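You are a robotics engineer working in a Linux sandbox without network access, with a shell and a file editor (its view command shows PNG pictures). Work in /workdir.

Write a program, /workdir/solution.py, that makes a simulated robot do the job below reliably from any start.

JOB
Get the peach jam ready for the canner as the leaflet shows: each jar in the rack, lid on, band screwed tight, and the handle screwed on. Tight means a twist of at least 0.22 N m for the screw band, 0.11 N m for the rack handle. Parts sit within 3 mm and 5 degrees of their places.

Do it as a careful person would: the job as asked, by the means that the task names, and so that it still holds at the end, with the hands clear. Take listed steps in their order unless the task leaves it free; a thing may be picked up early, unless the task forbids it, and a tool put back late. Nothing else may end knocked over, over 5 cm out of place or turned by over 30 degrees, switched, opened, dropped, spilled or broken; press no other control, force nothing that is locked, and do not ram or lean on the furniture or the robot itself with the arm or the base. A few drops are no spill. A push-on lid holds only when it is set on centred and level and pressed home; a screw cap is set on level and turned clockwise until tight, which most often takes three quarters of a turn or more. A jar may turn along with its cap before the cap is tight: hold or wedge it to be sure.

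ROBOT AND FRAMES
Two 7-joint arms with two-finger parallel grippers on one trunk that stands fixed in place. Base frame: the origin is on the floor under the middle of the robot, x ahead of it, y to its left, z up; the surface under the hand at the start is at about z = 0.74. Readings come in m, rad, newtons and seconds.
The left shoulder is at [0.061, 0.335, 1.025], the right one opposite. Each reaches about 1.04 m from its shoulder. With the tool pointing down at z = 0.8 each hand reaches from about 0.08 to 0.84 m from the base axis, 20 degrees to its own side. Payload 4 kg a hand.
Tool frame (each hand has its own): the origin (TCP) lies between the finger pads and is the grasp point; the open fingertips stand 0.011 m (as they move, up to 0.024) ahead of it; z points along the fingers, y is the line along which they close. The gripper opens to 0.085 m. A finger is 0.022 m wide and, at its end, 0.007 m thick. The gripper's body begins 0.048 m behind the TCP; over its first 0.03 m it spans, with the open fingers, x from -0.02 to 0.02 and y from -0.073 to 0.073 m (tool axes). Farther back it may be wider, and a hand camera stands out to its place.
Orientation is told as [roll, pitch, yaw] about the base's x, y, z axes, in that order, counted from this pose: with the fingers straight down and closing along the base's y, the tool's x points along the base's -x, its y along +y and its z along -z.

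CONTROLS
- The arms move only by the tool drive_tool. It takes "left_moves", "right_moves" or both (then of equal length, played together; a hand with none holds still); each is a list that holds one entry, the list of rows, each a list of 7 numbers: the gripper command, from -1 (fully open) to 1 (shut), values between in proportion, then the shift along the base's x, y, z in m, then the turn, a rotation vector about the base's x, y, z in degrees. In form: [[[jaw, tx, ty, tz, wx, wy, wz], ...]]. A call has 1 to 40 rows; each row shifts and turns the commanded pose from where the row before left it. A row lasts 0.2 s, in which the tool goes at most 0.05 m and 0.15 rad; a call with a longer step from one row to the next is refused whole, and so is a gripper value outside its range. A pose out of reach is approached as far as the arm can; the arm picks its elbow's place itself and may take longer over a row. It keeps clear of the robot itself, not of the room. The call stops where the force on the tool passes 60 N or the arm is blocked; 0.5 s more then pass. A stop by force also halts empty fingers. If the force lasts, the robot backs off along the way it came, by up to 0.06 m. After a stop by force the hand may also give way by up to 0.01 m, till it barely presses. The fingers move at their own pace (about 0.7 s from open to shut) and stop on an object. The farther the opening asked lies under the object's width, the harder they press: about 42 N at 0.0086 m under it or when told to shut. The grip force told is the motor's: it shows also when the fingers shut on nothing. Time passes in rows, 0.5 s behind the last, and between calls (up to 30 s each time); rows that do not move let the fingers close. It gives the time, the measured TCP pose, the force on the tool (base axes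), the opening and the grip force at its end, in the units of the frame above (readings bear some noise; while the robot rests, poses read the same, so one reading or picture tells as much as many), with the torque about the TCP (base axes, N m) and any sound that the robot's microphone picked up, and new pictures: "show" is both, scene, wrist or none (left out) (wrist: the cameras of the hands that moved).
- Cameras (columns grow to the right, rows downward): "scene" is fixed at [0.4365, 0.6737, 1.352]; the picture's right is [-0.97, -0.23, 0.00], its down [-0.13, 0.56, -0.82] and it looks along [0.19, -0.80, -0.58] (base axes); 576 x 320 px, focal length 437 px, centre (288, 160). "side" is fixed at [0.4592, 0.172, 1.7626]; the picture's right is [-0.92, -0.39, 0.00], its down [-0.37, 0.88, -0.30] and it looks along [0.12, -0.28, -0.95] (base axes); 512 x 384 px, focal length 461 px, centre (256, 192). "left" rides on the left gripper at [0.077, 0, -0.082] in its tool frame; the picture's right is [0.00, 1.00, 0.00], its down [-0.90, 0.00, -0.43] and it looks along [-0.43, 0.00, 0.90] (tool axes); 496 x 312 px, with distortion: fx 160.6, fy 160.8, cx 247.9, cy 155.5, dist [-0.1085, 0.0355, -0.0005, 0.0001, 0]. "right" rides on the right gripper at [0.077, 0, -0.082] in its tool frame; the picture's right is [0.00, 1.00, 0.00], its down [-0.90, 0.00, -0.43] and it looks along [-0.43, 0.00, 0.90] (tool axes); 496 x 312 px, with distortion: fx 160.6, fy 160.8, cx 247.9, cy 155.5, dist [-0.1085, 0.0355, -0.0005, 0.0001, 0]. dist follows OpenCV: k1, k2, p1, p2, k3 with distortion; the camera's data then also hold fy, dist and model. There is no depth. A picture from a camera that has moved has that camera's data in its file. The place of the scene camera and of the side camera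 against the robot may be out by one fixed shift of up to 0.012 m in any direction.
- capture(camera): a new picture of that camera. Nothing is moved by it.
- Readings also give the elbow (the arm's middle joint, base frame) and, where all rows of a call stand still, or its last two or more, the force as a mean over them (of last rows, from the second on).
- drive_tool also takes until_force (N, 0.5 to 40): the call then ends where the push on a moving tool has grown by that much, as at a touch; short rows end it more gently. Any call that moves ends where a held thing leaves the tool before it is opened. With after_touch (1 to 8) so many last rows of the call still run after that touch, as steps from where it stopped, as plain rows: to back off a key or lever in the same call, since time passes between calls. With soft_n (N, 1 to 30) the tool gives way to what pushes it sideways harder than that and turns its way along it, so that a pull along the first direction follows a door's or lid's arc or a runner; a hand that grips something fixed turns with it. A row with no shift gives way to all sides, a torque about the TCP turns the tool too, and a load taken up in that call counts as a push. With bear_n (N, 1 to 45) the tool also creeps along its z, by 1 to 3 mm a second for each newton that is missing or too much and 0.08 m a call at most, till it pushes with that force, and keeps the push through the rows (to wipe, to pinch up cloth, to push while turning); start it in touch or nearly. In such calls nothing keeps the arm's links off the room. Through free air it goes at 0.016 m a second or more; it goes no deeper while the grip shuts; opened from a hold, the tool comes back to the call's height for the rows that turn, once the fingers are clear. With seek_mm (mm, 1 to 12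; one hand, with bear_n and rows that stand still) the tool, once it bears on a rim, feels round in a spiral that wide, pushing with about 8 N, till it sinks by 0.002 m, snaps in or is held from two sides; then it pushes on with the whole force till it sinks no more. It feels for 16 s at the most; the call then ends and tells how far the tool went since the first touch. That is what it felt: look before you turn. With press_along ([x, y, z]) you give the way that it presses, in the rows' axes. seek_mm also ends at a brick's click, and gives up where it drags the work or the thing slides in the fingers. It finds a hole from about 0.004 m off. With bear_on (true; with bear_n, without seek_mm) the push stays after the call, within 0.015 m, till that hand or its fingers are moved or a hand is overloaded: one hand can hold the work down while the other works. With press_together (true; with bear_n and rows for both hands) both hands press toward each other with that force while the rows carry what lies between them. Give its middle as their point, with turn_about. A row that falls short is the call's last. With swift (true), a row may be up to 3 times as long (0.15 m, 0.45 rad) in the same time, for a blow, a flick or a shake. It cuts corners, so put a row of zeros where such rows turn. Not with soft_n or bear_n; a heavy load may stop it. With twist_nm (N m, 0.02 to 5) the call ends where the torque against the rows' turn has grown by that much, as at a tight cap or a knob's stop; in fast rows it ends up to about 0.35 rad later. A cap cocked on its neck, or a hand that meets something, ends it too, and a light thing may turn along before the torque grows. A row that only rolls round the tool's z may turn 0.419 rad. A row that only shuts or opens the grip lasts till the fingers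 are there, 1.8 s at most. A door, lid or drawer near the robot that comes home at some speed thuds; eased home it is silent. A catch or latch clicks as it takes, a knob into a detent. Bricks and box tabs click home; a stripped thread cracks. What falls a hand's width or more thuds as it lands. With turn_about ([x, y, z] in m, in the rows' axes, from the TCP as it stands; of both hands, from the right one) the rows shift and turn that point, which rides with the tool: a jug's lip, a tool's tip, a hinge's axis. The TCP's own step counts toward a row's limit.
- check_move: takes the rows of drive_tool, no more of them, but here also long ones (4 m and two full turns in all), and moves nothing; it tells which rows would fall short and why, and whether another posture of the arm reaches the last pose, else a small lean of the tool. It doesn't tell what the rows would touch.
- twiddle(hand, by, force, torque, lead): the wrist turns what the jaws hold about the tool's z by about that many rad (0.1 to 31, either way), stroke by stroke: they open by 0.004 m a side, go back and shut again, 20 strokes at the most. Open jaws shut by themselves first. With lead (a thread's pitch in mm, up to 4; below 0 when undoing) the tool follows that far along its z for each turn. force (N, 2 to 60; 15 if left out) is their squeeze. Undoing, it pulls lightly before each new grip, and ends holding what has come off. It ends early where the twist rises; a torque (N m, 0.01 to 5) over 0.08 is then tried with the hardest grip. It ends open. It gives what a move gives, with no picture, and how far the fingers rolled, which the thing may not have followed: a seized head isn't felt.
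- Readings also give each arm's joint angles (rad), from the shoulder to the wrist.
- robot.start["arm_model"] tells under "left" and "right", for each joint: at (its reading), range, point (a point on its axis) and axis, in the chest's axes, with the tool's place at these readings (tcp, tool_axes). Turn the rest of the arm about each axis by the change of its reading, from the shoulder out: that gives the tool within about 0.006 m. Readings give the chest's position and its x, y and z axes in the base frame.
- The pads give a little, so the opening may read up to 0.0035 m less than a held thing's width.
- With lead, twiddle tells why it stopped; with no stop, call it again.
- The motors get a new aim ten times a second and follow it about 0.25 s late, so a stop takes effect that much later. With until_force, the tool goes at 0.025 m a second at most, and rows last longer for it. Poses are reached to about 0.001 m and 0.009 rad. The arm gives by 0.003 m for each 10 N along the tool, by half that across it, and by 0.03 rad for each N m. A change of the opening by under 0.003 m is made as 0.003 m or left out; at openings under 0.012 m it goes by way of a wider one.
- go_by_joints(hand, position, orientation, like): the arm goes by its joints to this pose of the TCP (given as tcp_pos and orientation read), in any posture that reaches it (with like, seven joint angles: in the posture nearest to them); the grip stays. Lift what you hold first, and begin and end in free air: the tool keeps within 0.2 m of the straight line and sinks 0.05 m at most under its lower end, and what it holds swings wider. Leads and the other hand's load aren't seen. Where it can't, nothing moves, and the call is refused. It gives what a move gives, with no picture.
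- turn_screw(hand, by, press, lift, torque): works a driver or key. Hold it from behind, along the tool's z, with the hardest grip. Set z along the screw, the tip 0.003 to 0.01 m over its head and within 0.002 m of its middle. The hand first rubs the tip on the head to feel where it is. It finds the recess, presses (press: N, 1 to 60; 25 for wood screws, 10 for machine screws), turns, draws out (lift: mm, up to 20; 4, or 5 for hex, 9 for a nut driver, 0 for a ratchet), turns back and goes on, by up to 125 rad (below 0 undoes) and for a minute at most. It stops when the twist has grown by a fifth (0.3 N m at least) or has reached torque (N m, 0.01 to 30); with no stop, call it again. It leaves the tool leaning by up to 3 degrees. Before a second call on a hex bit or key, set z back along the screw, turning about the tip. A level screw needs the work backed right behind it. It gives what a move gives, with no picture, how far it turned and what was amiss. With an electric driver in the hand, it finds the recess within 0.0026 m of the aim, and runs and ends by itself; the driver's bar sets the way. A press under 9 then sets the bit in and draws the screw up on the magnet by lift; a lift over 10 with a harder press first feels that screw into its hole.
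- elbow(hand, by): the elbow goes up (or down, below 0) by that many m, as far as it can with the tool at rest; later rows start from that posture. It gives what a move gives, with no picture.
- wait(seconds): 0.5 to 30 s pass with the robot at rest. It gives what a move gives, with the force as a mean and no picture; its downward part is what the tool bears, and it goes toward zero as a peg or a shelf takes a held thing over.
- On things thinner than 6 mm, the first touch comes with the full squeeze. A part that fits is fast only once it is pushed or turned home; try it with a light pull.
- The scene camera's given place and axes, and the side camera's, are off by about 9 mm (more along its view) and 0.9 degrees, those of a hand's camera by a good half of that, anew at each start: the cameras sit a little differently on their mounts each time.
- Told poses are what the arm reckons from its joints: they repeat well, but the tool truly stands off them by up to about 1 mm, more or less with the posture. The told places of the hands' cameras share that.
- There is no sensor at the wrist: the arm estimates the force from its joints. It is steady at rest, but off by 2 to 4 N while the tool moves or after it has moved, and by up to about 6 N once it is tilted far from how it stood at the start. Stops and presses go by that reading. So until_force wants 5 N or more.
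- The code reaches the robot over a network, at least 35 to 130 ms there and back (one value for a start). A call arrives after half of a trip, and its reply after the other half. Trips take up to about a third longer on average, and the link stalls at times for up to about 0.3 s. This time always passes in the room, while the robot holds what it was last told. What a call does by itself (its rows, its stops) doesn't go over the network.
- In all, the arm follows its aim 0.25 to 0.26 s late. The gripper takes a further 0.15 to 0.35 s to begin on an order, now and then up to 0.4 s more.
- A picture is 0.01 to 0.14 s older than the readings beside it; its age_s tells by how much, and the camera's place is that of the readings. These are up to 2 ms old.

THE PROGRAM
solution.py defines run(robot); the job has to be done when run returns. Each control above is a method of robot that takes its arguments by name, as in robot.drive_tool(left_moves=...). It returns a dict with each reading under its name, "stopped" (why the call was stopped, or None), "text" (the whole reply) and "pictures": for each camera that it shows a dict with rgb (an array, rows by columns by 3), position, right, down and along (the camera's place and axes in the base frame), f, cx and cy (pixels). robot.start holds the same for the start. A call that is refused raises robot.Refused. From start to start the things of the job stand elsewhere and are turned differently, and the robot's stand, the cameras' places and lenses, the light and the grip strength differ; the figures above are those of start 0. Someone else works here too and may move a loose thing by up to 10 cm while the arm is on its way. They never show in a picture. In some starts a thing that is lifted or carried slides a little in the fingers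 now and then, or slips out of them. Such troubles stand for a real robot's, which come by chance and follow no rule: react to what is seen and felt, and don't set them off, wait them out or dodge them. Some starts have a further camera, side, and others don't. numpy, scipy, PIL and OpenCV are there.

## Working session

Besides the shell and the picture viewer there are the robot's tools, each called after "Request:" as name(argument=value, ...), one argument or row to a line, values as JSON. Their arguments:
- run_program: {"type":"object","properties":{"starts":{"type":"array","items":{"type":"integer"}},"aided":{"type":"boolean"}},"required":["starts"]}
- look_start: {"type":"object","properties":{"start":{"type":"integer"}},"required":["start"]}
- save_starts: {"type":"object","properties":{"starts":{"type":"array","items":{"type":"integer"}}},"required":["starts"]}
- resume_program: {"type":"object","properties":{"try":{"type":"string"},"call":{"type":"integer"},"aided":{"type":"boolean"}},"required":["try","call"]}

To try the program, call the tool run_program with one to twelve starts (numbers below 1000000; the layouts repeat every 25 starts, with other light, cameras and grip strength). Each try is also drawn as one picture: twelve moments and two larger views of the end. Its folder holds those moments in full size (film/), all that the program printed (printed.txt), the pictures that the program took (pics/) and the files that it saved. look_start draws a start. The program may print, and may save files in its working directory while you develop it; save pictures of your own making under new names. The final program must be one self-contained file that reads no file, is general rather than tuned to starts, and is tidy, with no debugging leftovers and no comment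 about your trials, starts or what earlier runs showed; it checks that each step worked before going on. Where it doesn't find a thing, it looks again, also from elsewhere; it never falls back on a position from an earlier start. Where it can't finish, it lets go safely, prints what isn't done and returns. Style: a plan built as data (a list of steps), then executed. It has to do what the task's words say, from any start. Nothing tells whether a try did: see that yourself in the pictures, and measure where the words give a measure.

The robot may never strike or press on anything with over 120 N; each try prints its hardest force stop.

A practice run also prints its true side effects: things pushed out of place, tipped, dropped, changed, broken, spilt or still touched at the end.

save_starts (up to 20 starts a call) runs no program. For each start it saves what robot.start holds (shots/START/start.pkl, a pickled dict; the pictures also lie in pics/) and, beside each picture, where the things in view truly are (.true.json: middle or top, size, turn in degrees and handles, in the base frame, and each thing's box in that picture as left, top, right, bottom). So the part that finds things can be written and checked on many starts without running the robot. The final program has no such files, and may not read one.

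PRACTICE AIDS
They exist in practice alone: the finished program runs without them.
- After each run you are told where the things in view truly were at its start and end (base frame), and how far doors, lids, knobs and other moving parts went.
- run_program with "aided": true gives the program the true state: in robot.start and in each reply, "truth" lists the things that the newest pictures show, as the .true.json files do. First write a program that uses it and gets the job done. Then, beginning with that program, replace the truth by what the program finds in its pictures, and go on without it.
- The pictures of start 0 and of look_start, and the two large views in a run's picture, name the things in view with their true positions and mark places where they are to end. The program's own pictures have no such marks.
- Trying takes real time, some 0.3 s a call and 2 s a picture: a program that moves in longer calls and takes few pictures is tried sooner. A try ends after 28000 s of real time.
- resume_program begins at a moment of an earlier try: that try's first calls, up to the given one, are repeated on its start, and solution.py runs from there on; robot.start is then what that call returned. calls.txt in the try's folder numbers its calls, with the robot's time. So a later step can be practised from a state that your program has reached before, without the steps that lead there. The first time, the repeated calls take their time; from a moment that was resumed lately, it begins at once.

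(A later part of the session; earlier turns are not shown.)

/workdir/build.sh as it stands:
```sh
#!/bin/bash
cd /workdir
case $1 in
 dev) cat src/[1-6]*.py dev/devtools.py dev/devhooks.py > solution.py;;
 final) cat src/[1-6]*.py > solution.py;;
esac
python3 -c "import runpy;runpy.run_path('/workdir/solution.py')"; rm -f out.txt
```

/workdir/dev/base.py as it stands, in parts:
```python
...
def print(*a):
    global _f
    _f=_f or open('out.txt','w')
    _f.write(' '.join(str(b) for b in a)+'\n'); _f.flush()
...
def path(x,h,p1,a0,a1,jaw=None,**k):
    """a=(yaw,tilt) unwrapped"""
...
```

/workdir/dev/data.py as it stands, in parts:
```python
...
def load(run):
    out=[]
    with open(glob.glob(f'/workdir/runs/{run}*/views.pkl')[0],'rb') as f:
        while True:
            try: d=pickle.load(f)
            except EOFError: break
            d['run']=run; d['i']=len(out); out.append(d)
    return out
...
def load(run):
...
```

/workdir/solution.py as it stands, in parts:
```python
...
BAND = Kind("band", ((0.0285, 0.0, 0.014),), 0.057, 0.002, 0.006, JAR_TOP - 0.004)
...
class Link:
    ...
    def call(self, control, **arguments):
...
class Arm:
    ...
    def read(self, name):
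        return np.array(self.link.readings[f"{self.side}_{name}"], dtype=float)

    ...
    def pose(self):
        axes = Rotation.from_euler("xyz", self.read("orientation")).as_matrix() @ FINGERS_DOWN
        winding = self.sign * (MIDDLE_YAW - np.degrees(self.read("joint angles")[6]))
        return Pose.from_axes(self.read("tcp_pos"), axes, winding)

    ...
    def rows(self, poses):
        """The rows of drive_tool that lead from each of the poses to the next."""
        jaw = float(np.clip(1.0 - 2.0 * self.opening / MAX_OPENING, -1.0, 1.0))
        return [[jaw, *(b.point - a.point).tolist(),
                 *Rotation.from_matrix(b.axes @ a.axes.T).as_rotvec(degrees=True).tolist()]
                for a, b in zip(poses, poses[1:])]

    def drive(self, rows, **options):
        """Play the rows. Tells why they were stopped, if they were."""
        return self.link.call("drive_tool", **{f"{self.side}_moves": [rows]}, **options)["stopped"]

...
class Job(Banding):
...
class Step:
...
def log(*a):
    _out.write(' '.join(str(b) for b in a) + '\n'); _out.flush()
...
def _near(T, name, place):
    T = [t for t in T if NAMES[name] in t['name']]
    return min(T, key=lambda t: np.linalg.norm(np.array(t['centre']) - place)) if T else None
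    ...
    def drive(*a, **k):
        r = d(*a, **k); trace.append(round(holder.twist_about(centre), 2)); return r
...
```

View /workdir/v/a.png

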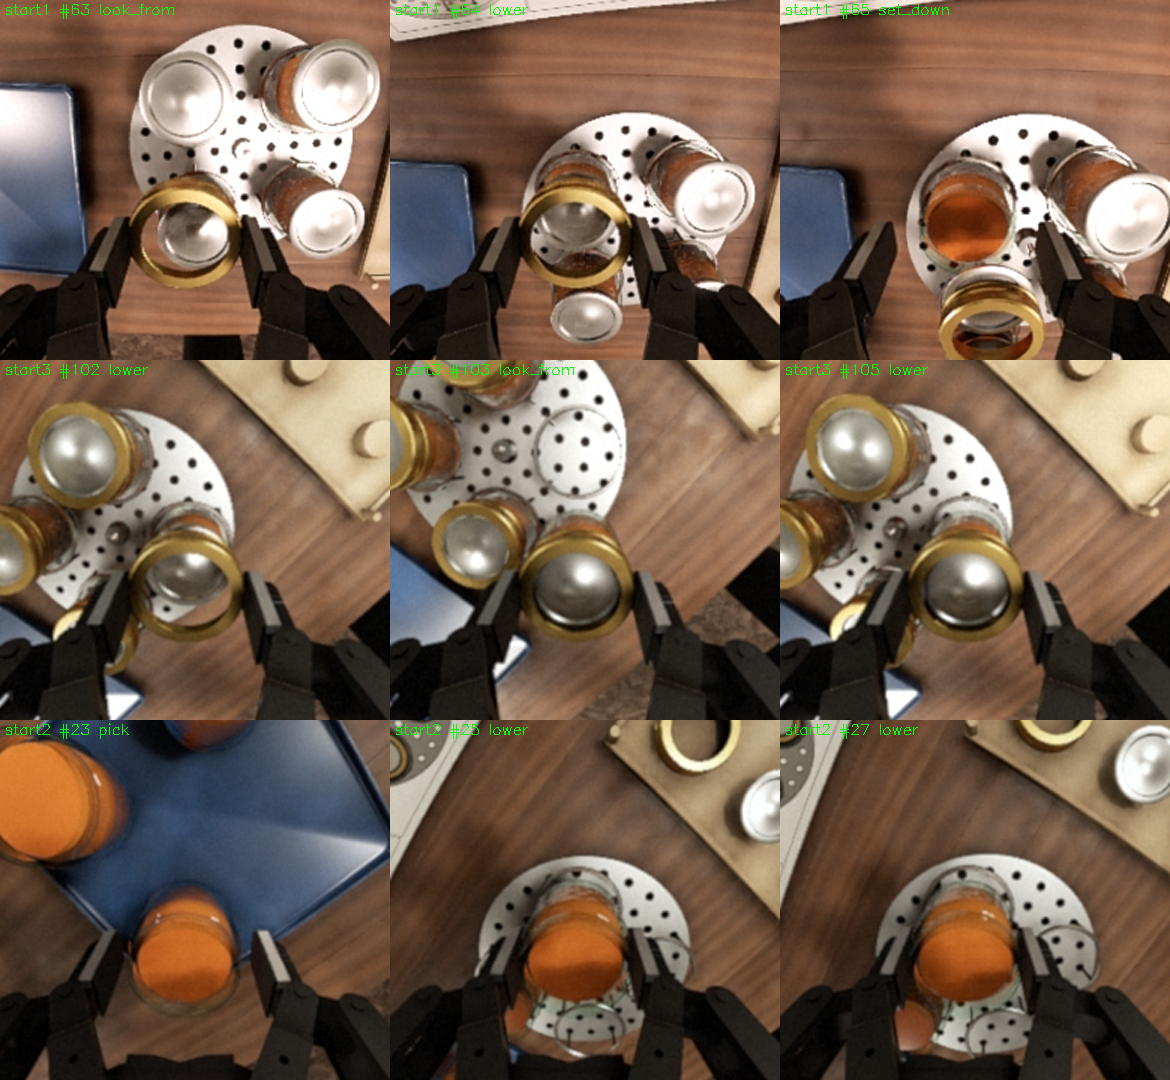

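```bash
cd /workdir && cat > dev/x1.py <<'E'

def run(robot):
    job = Job(robot); R = job.right
    def st(tag):
        rep = job.link.call('capture', camera='right'); T = rep['truth']; p = R.pose.point
        log(tag, R.pose.point, R.read('wrist_force'), R.width, R.read('finger_force'), [(n, t['centre'], t['tilt'], t['yaw']) for n in ('band', 'lid', 'jar') for t in [_near(T, n, p)] if t])
    R.opening = BAND.width - BAND.squeeze
    st('start')
    for k in range(10):
        R.drive([[R.rows([R.pose] * 2)[0][0], 0, 0, -0.0015, 0, 0, 0]]); st('down')
E
./build.sh dev; cat dev/x1.py >> solution.py; python3 - <<'E'
import sys; sys.path.insert(0,'/workdir/dev')
from data import *
D=load('024_start1')
for i in (63,64,65):
    d=D[i]; print(d['call'],d['t'],d['pose'],[(t['name'][-5:],t['centre'],t['tilt']) for t in d['truth'] if abs(t['centre'][1]-0.05)<0.03])
E
```

```text
231 335.1 (array([0.6002, 0.0538, 0.8583]), -180.14392560380477, -8.881059941285828, -0.3962621586362369) [('m jar', [0.584, 0.047, 0.78], 0), ('g lid', [0.669, 0.054, 0.811], 0), ('g lid', [0.584, 0.047, 0.811], 0), ('m jar', [0.668, 0.054, 0.78], 0), (' band', [0.603, 0.054, 0.843], 1)]
233 336.8 (array([0.6659, 0.0537, 0.8516]), -180.11812799201462, -8.99547720125301, 0.16977325465851004) [('m jar', [0.584, 0.047, 0.78], 0), ('g lid', [0.669, 0.054, 0.811], 0), ('g lid', [0.584, 0.047, 0.811], 0), ('m jar', [0.668, 0.054, 0.78], 0), (' band', [0.669, 0.054, 0.837], 0)]
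238 343.2 (array([0.6643, 0.0549, 0.8264]), -179.62226877351307, -9.11002894258009, 1.2722218725854067e-14) [('m jar', [0.582, 0.046, 0.78], 0), ('g lid', [0.626, 0.042, 0.812], 2), ('g lid', [0.569, 0.041, 0.813], 9), ('m jar', [0.666, 0.054, 0.78], 0), (' band', [0.614, 0.041, 0.821], 2)]
```

Request:
resume_program(
  try="024_start1",
  call=235,
  aided=true,
)

```text
start 1: the program ran to its end; ended at 349 s after 21 calls; force stops 0; side effects: cr band0 is still touched; picture: runs/025_start1/film.png
truly, at the start (base frame, m): small canning rack middle [0.648, 0.008, 0.757], turned -176.0 degrees; little peach jam jar middle [0.642, 0.29, 0.775], turned -93.0 degrees; flat canning lid middle [0.537, -0.172, 0.763], turned -90.0 degrees; little peach jam jar middle [0.637, 0.2, 0.775], turned -93.0 degrees; flat canning lid middle [0.537, -0.25, 0.763], turned -90.0 degrees; little peach jam jar middle [0.552, 0.296, 0.775], turned -93.0 degrees; flat canning lid middle [0.615, -0.172, 0.763], turned -90.0 degrees; little peach jam jar middle [0.546, 0.205, 0.775], turned -93.0 degrees; flat canning lid middle [0.615, -0.25, 0.763], turned -90.0 degrees; screw band middle [0.529, -0.432, 0.747], turned -13.0 degrees; screw band middle [0.615, -0.328, 0.755], turned -90.0 degrees; screw band middle [0.693, -0.172, 0.755], turned -90.0 degrees; screw band middle [0.693, -0.25, 0.755], turned -90.0 degrees; rack handle middle [0.693, -0.328, 0.805], turned -90.0 degrees; blue enamel jar tray middle [0.594, 0.248, 0.745], turned -93.0 degrees; lid drying board middle [0.615, -0.25, 0.753], turned -90.0 degrees
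truly, at the end (base frame, m): small canning rack middle [0.629, 0.008, 0.757], turned -175.0 degrees; little peach jam jar middle [0.59, -0.037, 0.78], turned -93.0 degrees; flat canning lid middle [0.676, -0.03, 0.811], turned -90.0 degrees; little peach jam jar middle [0.584, 0.047, 0.78], turned -93.0 degrees; flat canning lid middle [0.667, 0.054, 0.811], turned -84.0 degrees; little peach jam jar middle [0.675, -0.03, 0.78], turned -97.0 degrees; flat canning lid middle [0.584, 0.047, 0.811], turned -90.0 degrees; little peach jam jar middle [0.667, 0.054, 0.78], turned -94.0 degrees; flat canning lid middle [0.591, -0.038, 0.811], turned -90.0 degrees; screw band middle [0.667, 0.054, 0.813], turned -11.0 degrees; screw band middle [0.615, -0.328, 0.755], turned -90.0 degrees; screw band middle [0.693, -0.172, 0.755], turned -90.0 degrees; screw band middle [0.693, -0.25, 0.755], turned -90.0 degrees; rack handle middle [0.693, -0.328, 0.805], turned -90.0 degrees; blue enamel jar tray middle [0.594, 0.248, 0.745], turned -93.0 degrees; canning leaflet middle [0.901, -0.002, 0.873], turned -84.0 degrees
```

```bash
cd /workdir && cat runs/025_start1/out.txt | cut -c1-250
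```

```text
start [0.6647 0.0544 0.8338] [-0.4  1.5 -1.1] 0.0563 21.8 [('band', [0.667, 0.054, 0.823], 6, -10.0), ('lid', [0.667, 0.055, 0.811], 0, -85.0), ('jar', [0.667, 0.055, 0.78], 0, -93.0)]
down [0.6645 0.0543 0.8327] [0.4 1.3 0.3] 0.0563 22.1 [('band', [0.666, 0.054, 0.822], 6, -10.0), ('lid', [0.667, 0.055, 0.811], 0, -85.0), ('jar', [0.667, 0.055, 0.78], 0, -93.0)]
down [0.6647 0.0544 0.832 ] [ 0.4 -0.1  1. ] 0.0563 21.7 [('band', [0.666, 0.054, 0.821], 6, -10.0), ('lid', [0.667, 0.055, 0.811], 0, -85.0), ('jar', [0.667, 0.055, 0.78], 0, -93.0)]
down [0.6646 0.0542 0.8306] [ 0.5 -0.5  1.1] 0.0563 21.7 [('band', [0.666, 0.054, 0.82], 6, -10.0), ('lid', [0.667, 0.055, 0.811], 0, -85.0), ('jar', [0.667, 0.055, 0.78], 0, -93.0)]
down [0.6647 0.0542 0.8283] [2.  0.7 1.3] 0.0563 21.1 [('band', [0.666, 0.054, 0.817], 6, -10.0), ('lid', [0.667, 0.055, 0.811], 0, -85.0), ('jar', [0.667, 0.055, 0.78], 0, -93.0)]
down [0.6647 0.0545 0.8277] [2.3 0.4 1.1] 0.0563 21.8 [('band', [0.666, 0.054, 0.817], 6, -10.0), ('lid', [0.667, 0.055, 0.811], 0, -85.0), ('jar', [0.667, 0.055, 0.78], 0, -93.0)]
down [0.6647 0.0543 0.8265] [2.4 0.2 3. ] 0.0563 21.3 [('band', [0.666, 0.054, 0.816], 6, -10.0), ('lid', [0.667, 0.055, 0.811], 0, -85.0), ('jar', [0.667, 0.055, 0.78], 0, -93.0)]
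down [0.6647 0.0544 0.8264] [ 2.1 -0.6  4.8] 0.0563 21.6 [('band', [0.666, 0.054, 0.816], 5, -10.0), ('lid', [0.667, 0.055, 0.811], 0, -85.0), ('jar', [0.667, 0.055, 0.78], 0, -93.0)]
down [0.6649 0.0546 0.8264] [ 1.4 -0.5  7. ] 0.0563 21.7 [('band', [0.667, 0.055, 0.816], 5, -10.0), ('lid', [0.667, 0.055, 0.811], 0, -85.0), ('jar', [0.667, 0.055, 0.78], 0, -93.0)]
down [0.6645 0.0543 0.8239] [1.9 0.2 4.4] 0.0561 21.7 [('band', [0.667, 0.054, 0.813], 0, -11.0), ('lid', [0.667, 0.054, 0.811], 0, -84.0), ('jar', [0.667, 0.054, 0.78], 0, -94.0)]
down [0.6646 0.0543 0.8238] [ 0.8 -1.   6.4] 0.0561 21.1 [('band', [0.667, 0.054, 0.813], 0, -11.0), ('lid', [0.667, 0.054, 0.811], 0, -84.0), ('jar', [0.667, 0.054, 0.78], 0, -94.0)]
```

```bash
cd /workdir && ls && wc -l src/*.py dev/*.py && cat build.sh && cat src/10_geometry.py src/15_things.py
```

```text
build.sh
dev
mont.py
pics
runs
shots
solution.py
src
start0
v
   245 src/10_geometry.py
   218 src/15_things.py
   158 src/20_arm.py
   279 src/30_camera.py
   297 src/32_parts.py
   152 src/40_bench.py
   188 src/50_steps.py
   144 src/52_bands.py
   222 src/54_handle.py
    57 src/60_run.py
    10 dev/a1.py
    40 dev/a2.py
    43 dev/a3.py
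    44 dev/a3b.py
    16 dev/a4.py
     6 dev/a5.py
    26 dev/a6.py
    83 dev/base.py
    36 dev/collect.py
    29 dev/data.py
   106 dev/devhooks.py
    25 dev/devtools.py
    34 dev/e1.py
    23 dev/e2.py
    43 dev/e3.py
    23 dev/e4.py
    15 dev/e5.py
    37 dev/e6.py
    28 dev/e7.py
    17 dev/e8.py
    18 dev/e9.py
    35 dev/g1.py
    31 dev/h1.py
    12 dev/h2.py
    13 dev/h3.py
    12 dev/h4.py
    13 dev/lay.py
    20 dev/lib.py
     9 dev/resume.py
     9 dev/sheet.py
     6 dev/t0.py
    13 dev/t1.py
    34 dev/t10.py
    22 dev/t11.py
    20 dev/t12.py
    17 dev/t13.py
    14 dev/t2.py
    15 dev/t3.py
    22 dev/t4.py
    25 dev/t5.py
    10 dev/t6.py
    36 dev/t7.py
    19 dev/t8.py
     8 dev/t9.py
     8 dev/tr.py
    51 dev/truthsight.py
    47 dev/vis.py
    10 dev/x1.py
  3193 total
#!/bin/bash
cd /workdir
case $1 in
 dev) cat src/[1-6]*.py dev/devtools.py dev/devhooks.py > solution.py;;
 final) cat src/[1-6]*.py > solution.py;;
esac
python3 -c "import runpy;runpy.run_path('/workdir/solution.py')"; rm -f out.txt
"""Get four jars of jam ready for the canner: jars into the rack, lids on, bands tight, handle on.

Lengths are in metres and angles in degrees, in the robot's base frame.
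"""
from dataclasses import dataclass, field
from functools import lru_cache
from itertools import product

import cv2
import numpy as np
from scipy.optimize import least_squares, minimize
from scipy.spatial.transform import Rotation

UP = np.array([0.0, 0.0, 1.0])


class Trouble(Exception):
    """A step did not work out as it should."""


# ---------------------------------------------------------------------------
# Geometry
# ---------------------------------------------------------------------------

def unit(vector):
    return vector / np.linalg.norm(vector, axis=-1, keepdims=True)


def heading(angle):
    """The level unit vector that points at this angle from the base's x."""
    return np.array([np.cos(np.radians(angle)), np.sin(np.radians(angle)), 0.0])


def bearing(vector):
    return float(np.degrees(np.arctan2(vector[1], vector[0])))


def wrapped(angle, period=360.0):
    return (angle + period / 2) % period - period / 2


def apart(a, b):
    """The distance of two points as seen from above."""
    return float(np.hypot(a[0] - b[0], a[1] - b[1]))


def at_height(point, z):
    return np.array([point[0], point[1], z])


def angle_between(a, b):
    return float(np.degrees(np.arccos(np.clip(unit(a) @ unit(b), -1.0, 1.0))))


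def across(axis):
    """Two unit vectors square to the axis and to each other."""
    first = unit(np.cross(axis, np.eye(3)[np.argmin(np.abs(axis))]))
    return first, np.cross(axis, first)


def spokes(axis, count):
    """Unit vectors spread evenly round the axis."""
    first, second = across(axis)
    angles = np.arange(count)[:, None] * 2.0 * np.pi / count
    return np.cos(angles) * first + np.sin(angles) * second


def spin(angle):
    """The turn about the vertical, as a matrix."""
    return Rotation.from_euler("z", angle, degrees=True).as_matrix()


FINGERS_DOWN = np.diag([-1.0, 1.0, -1.0])


@lru_cache(maxsize=20000)
def tool_axes(yaw, tilt=0.0, roll=0.0):
    """The tool's axes: leaning toward its camera by tilt, sideways by roll, then turned by yaw."""
    return Rotation.from_euler("ZXY", [yaw, roll, -tilt], degrees=True).as_matrix() @ FINGERS_DOWN


@dataclass
class Pose:
    """A pose of the tool. The yaw is not wrapped, so it also tells how far the wrist is wound."""
    point: np.ndarray
    yaw: float
    tilt: float = 0.0
    roll: float = 0.0

    @classmethod
    def putting(cls, local, place, yaw, tilt=0.0, roll=0.0):
        """The pose that brings a point, given in the tool's frame, to a place."""
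        return cls(place - tool_axes(yaw, tilt, roll) @ np.asarray(local), yaw, tilt, roll)

    @classmethod
    def from_axes(cls, point, axes, near_yaw):
        """The pose with these axes whose yaw lies nearest to near_yaw."""
        yaw, roll, pitch = Rotation.from_matrix(axes @ FINGERS_DOWN).as_euler("ZXY", degrees=True).tolist()
        return cls(point, float(near_yaw + wrapped(yaw - near_yaw)), -pitch, roll)

    @property
    def angles(self):
        return np.array([self.yaw, self.tilt, self.roll])

    @property
    def axes(self):
        return tool_axes(self.yaw, self.tilt, self.roll)

    def to_base(self, local):
        return self.point + np.asarray(local) @ self.axes.T

    def shifted(self, shift):
        return Pose(self.point + shift, self.yaw, self.tilt, self.roll)

    def raised(self, height):
        return self.shifted(UP * height)

    def raised_to(self, z):
        return self.raised(max(z - self.point[2], 0.0))

    def backed(self, distance):
        return self.shifted(-distance * self.axes[:, 2])

    def turned(self, angle, centre):
        """This pose after a turn about the vertical through centre."""
        return Pose(centre + spin(angle) @ (self.point - centre), self.yaw + angle, self.tilt, self.roll)


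@dataclass
class Box:
    centre: np.ndarray
    half: np.ndarray
    axes: np.ndarray

    @property
    def extent(self):
        return float(np.linalg.norm(self.half))

    def gap(self, points):
        """The signed distance of the nearest of the points."""
        over = np.abs((points - self.centre) @ self.axes) - self.half
        return float((np.linalg.norm(np.maximum(over, 0.0), axis=1) + np.minimum(over.max(axis=1), 0.0)).min())


@dataclass
class Cylinder:
    centre: np.ndarray
    radius: float
    half: float
    axis: np.ndarray

    @classmethod
    def standing(cls, place, radius, foot, top):
        return cls(at_height(place, (foot + top) / 2), radius, (top - foot) / 2, UP)

    @property
    def extent(self):
        return float(np.hypot(self.radius, self.half))

    def gap(self, points):
        """The signed distance of the nearest of the points."""
        offset = points - self.centre
        along = offset @ self.axis
        out = np.sqrt(np.maximum((offset ** 2).sum(axis=1) - along ** 2, 0.0)) - self.radius
        up = np.abs(along) - self.half
        return float((np.hypot(np.maximum(out, 0.0), np.maximum(up, 0.0))
                      + np.minimum(np.maximum(out, up), 0.0)).min())


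# ---------------------------------------------------------------------------
# The hand's shape
# ---------------------------------------------------------------------------

MAX_OPENING = 0.085
FINGER_HALF_WIDTH = 0.011
WRIST_BEHIND = 0.31
CAMERA_PLACE = np.array([0.077, 0.0, -0.0815])
CAMERA_AXES = np.array([[0.0, 1.0, 0.0], [-0.9027, 0.0, -0.4303], [-0.4303, 0.0, 0.9027]]).T


def tips_ahead(opening):
    """How far the fingertips stand ahead of the TCP at this opening."""
    return float(np.interp(opening, [0.006, 0.03, 0.05, 0.06, 0.072, 0.085],
                           [0.0241, 0.0234, 0.0209, 0.0188, 0.0155, 0.0106]))


def gripper_spans(opening):
    """The fingers and the palm as boxes in the tool's frame, each as its (x, y, z) ranges."""
    h, tip = opening / 2, tips_ahead(opening)
    finger = [((-0.011, 0.011), (h, h + 0.008), (tip - 0.038, tip)),
              ((-0.014, 0.014), (h, h + 0.018), (tip - 0.052, tip - 0.034)),
              ((-0.014, 0.014), (h + 0.012, h + 0.032), (tip - 0.068, tip - 0.043)),
              ((-0.014, 0.014), (0.03, max(h + 0.032, 0.068)), (-0.09, tip - 0.068))]
    mirrored = [(x, (-y[1], -y[0]), z) for x, y, z in finger]
    return np.array(finger + mirrored + [((-0.02, 0.02), (-0.04, 0.04), (-0.09, -0.046))])


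def hand_spans(opening):
    """The gripper's boxes, and those of its knuckles, its plug and the camera."""
    h, tip = opening / 2, tips_ahead(opening)
    return np.vstack([gripper_spans(opening),
                      [((-0.0195, 0.0195), (h * 0.6, h + 0.014), (tip - 0.06, tip - 0.039)),
                       ((-0.0195, 0.0195), (-h - 0.014, -h * 0.6), (tip - 0.06, tip - 0.039)),
                       ((-0.058, -0.03), (-0.02, 0.02), (-0.112, -0.072)),
                       ((0.03, 0.08), (-0.008, 0.008), (-0.125, -0.09)),
                       ((0.068, 0.1), (-0.014, 0.014), (-0.112, -0.072)),
                       ((0.03, 0.08), (-0.046, 0.046), (-0.165, -0.122))]])


WRIST = Cylinder(np.array([0.0, 0.0, -0.22]), 0.042, 0.135, UP)


@lru_cache(maxsize=64)
def hand_points(opening):
    """Points on the hand's surface, in the tool's frame."""
    clouds = []
    for span in hand_spans(opening):
        pitch = 0.006 if span[2, 1] > 0 else 0.012
        ticks = [np.linspace(lo, hi, int(np.ceil((hi - lo) / pitch)) + 1) for lo, hi in span]
        grid = np.stack(np.meshgrid(*ticks), axis=-1).reshape(-1, 3)
        clouds.append(grid[((grid == span[:, 0]) | (grid == span[:, 1])).any(axis=1)])
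    clouds.append([WRIST.centre + WRIST.radius * heading(a) + UP * z
                   for a in range(0, 360, 30) for z in np.linspace(-WRIST.half, WRIST.half, 12)])
    return np.vstack(clouds)


def hand_solids(pose, opening):
    boxes = [Box(pose.to_base(span.mean(axis=1)), np.ptp(span, axis=1) / 2, pose.axes)
             for span in hand_spans(opening)]
    return boxes + [Cylinder(pose.to_base(WRIST.centre), WRIST.radius, WRIST.half, pose.axes[:, 2])]


def room_around(points, solids, enough):
    """The room between the points and the solids, counted up to enough."""
    room = enough
    for solid in solids:
        near = points[((points - solid.centre) ** 2).sum(axis=1) < (solid.extent + max(room, 0.0)) ** 2]
        if len(near):
            room = min(room, solid.gap(near))
    return room


def clearance(pose, opening, solids, enough=0.01):
    """The room between the hand at this pose and the solids."""
    return room_around(pose.to_base(hand_points(round(opening, 3))), solids, enough)


# ---------------------------------------------------------------------------
# The things on the table
# ---------------------------------------------------------------------------

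TABLE = 0.74
TRAY_FLOOR = TABLE + 0.004
BOARD_FLOOR = TABLE + 0.008
BOARD_RIM = TABLE + 0.013
PEG_TOP = TABLE + 0.021
RACK_FLOOR = TABLE + 0.009
RING_TOP = TABLE + 0.033
BOSS_TOP = TABLE + 0.021
STUD_TOP = TABLE + 0.033
JAR_TOP = RACK_FLOOR + 0.062


@dataclass(frozen=True)
class Kind:
    """A kind of part: a stack of cylinders, each as (radius, from, to) along the axis from its foot."""
    name: str
    profile: tuple
    width: float          # where the fingers take it
    grip_height: float    # of the fingertips over its foot
    squeeze: float        # how far under its width the jaws are sent
    seat: float           # the height of its foot when it has been set in its place

    @property
    def height(self):
        return self.profile[-1][2]

    @property
    def opening(self):
        return self.width + 0.014


JAR = Kind("jar", ((0.028, 0.0, 0.062),), 0.056, 0.03, 0.02, RACK_FLOOR)
LID = Kind("lid", ((0.0255, 0.0, 0.004),), 0.051, -0.002, 0.004, JAR_TOP - 0.002)
BAND = Kind("band", ((0.0285, 0.0, 0.014),), 0.057, 0.002, 0.006, JAR_TOP - 0.004)
STUD = Kind("stud", ((0.003, 0.0, STUD_TOP - BOSS_TOP),), 0.006, 0.0025, 0.006, BOSS_TOP)
HANDLE = Kind("handle", ((0.01, 0.0, 0.003), (0.0065, 0.003, 0.017), (0.003, 0.017, 0.096), (0.016, 0.096, 0.114)),
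              0.006, 0.066, 0.006, BOSS_TOP + 0.003)


@dataclass(eq=False)
class Part:
    kind: Kind
    foot: np.ndarray
    axis: np.ndarray = field(default_factory=UP.copy)

    def along(self, height):
        return self.foot + self.axis * height

    @property
    def top(self):
        return self.along(self.kind.height)

    @property
    def lean(self):
        return angle_between(self.axis, UP)

    def solids(self):
        return [Cylinder(self.along((low + high) / 2), radius, (high - low) / 2, self.axis)
                for radius, low, high in self.kind.profile]

    def points(self):
        """Points on the part's surface."""
        return np.vstack([self.along(height) + radius * spokes(self.axis, 16)
                          for radius, low, high in self.kind.profile
                          for height in np.linspace(low, high, 2 + int((high - low) / 0.012))])

    def in_tool(self, pose):
        return Part(self.kind, (self.foot - pose.point) @ pose.axes, self.axis @ pose.axes)

    def in_base(self, pose):
        return Part(self.kind, pose.to_base(self.foot), pose.axes @ self.axis)

    def upright_at(self, place, yaw):
        """For a part given in the tool's frame: the tool's pose that stands it on a place."""
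        tilt = np.degrees(np.arctan2(-self.axis[0], -self.axis[2]))
        return Pose.putting(self.foot, place, yaw, float(tilt), float(np.degrees(np.arcsin(self.axis[1]))))


@dataclass
class Rack:
    centre: np.ndarray
    yaw: float

    RADIUS = 0.096
    HOLE_RADIUS = 0.0036
    HOLE_CIRCLES = ((0.024, 8), (0.044, 12), (0.064, 20), (0.083, 24))

    def ring(self, slot):
        return self.centre + 0.0594 * heading(self.yaw + 45.0 + 90.0 * slot)

    def holes(self):
        return np.array([self.centre + radius * heading(self.yaw + 360.0 * k / count)
                         for radius, count in self.HOLE_CIRCLES for k in range(count)])

    def rings(self):
        return [Cylinder.standing(self.ring(slot), 0.0325, TABLE, RING_TOP) for slot in range(4)]

    def disc(self):
        return Cylinder.standing(self.centre, self.RADIUS, TABLE, RACK_FLOOR)


@dataclass
class Board:
    centre: np.ndarray
    yaw: float

    HALF = 0.125
    PITCH = 0.078

    def cell(self, ahead, left):
        return self.centre + spin(self.yaw) @ [ahead * self.PITCH, left * self.PITCH, 0.0]

    def pegs(self):
        """Where the lids rest."""
        return [self.cell(ahead, left) for ahead, left in product((-1, 0), (0, 1))]

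    def covers(self, point):
        return bool(np.abs((point - self.centre) @ spin(self.yaw))[:2].max() < self.HALF)

    def floor(self):
        return Box(at_height(self.centre, TABLE), np.array([self.HALF, self.HALF, BOARD_FLOOR - TABLE]), spin(self.yaw))

    def solids(self):
        """The rim, the corner posts, the lids' pegs and the handle's pin."""
        sides = [self.yaw + 90.0 * k for k in range(4)]
        rim = [Box(at_height(self.centre + 0.1225 * heading(side), TABLE),
                   np.array([0.0025, self.HALF, BOARD_RIM - TABLE]), spin(side)) for side in sides]
        posts = [Cylinder.standing(self.centre + 0.1715 * heading(side + 45.0), 0.0045, TABLE, TABLE + 0.026)
                 for side in sides]
        pegs = [Cylinder.standing(peg, 0.013, TABLE, PEG_TOP) for peg in self.pegs()]
        return rim + posts + pegs + [Cylinder.standing(self.cell(1, -1), 0.002, TABLE, PEG_TOP)]


LEAFLET_HALF = 0.21


def leaflet_solid(middle, facing):
    """The leaflet, leaning back from the middle of its lower edge."""
    axes = spin(facing) @ Rotation.from_euler("y", 32.0, degrees=True).as_matrix()
    half = np.array([0.03, LEAFLET_HALF + 0.005, 0.165])
    return Box(middle + axes @ (half * [1.0, 0.0, 1.0]), half, axes)


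class Scene:
    """What is known of the table."""

    def __init__(self):
        self.rack = None
        self.board = None
        self.leaflet = None
        self.loose = []
        self.strays = []
        self.stacks = [[] for _ in range(4)]
        self.mounted = []

    def parts(self, kind):
        return [part for part in self.loose if part.kind is kind]

    def placed(self):
        return [part for stack in self.stacks for part in stack] + self.mounted

    def missing(self, kind):
        """How many parts of this kind are neither in their places nor known to lie about."""
        return (1 if kind is HANDLE else 4) - sum(part.kind is kind for part in self.loose + self.placed())

    def loose_near(self, part):
        """The loose parts that take up some of the same room as this one."""
        return [other for other in self.loose if room_around(part.points(), other.solids(), 0.0) < -0.003
                or apart(part.foot, other.foot) < 0.02]

    def is_open_table(self, point, margin=0.015):
        """Whether a loose thing may lie at this point: on the table, and neither in the rack nor on the leaflet."""
        if self.leaflet:
            ahead, aside, _ = (at_height(point, TABLE) - self.leaflet.centre) @ self.leaflet.axes
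            if ahead > -self.leaflet.half[0] and abs(aside) < self.leaflet.half[1] + 0.05:
                return False
        return 0.3 < point[0] < 1.0 and abs(point[1]) < 0.65 and apart(point, self.rack.centre) > Rack.RADIUS + margin

    def floor_at(self, point):
        if self.rack and apart(point, self.rack.centre) < Rack.RADIUS:
            return RACK_FLOOR
        return BOARD_FLOOR if self.board and self.board.covers(point) else TABLE

    def rest_for(self, kind, point):
        """The height at which a loose part is likely to stand at this point."""
        if kind is LID and self.board and any(apart(point, peg) < 0.016 for peg in self.board.pegs()):
            return PEG_TOP
        return max(self.floor_at(point), TRAY_FLOOR if kind is JAR else TABLE)

    def is_unusual(self, part):
        """Whether this is a lid off the board's pegs, or a handle that stands off its pin."""
        if part.kind is HANDLE:
            return part.lean < 20.0 and not (self.board and apart(part.foot, self.board.cell(1, -1)) < 0.015)
        return part.kind is LID and part.foot[2] < PEG_TOP

    def floors(self):
        table = Box(np.array([0.7, 0.0, TABLE - 0.1]), np.array([0.5, 1.0, 0.1]), np.eye(3))
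        return [table] + ([self.rack.disc()] if self.rack else []) + ([self.board.floor()] if self.board else [])

    def solids(self, but=()):
        parts = self.loose + self.strays + self.placed()
        solids = [solid for part in parts if part not in but for solid in part.solids()]
        solids += self.rack.rings() if self.rack else []
        solids += self.board.solids() if self.board else []
        return solids + ([self.leaflet] if self.leaflet else [])

    def move_rack(self, rack):
        """Take note of where the rack is now; what stands in it goes along."""
        for part in self.placed():
            offset = spin(rack.yaw - self.rack.yaw) @ (part.foot - self.rack.centre)
            part.foot = at_height(rack.centre + offset, part.foot[2])
        self.rack = rack
```

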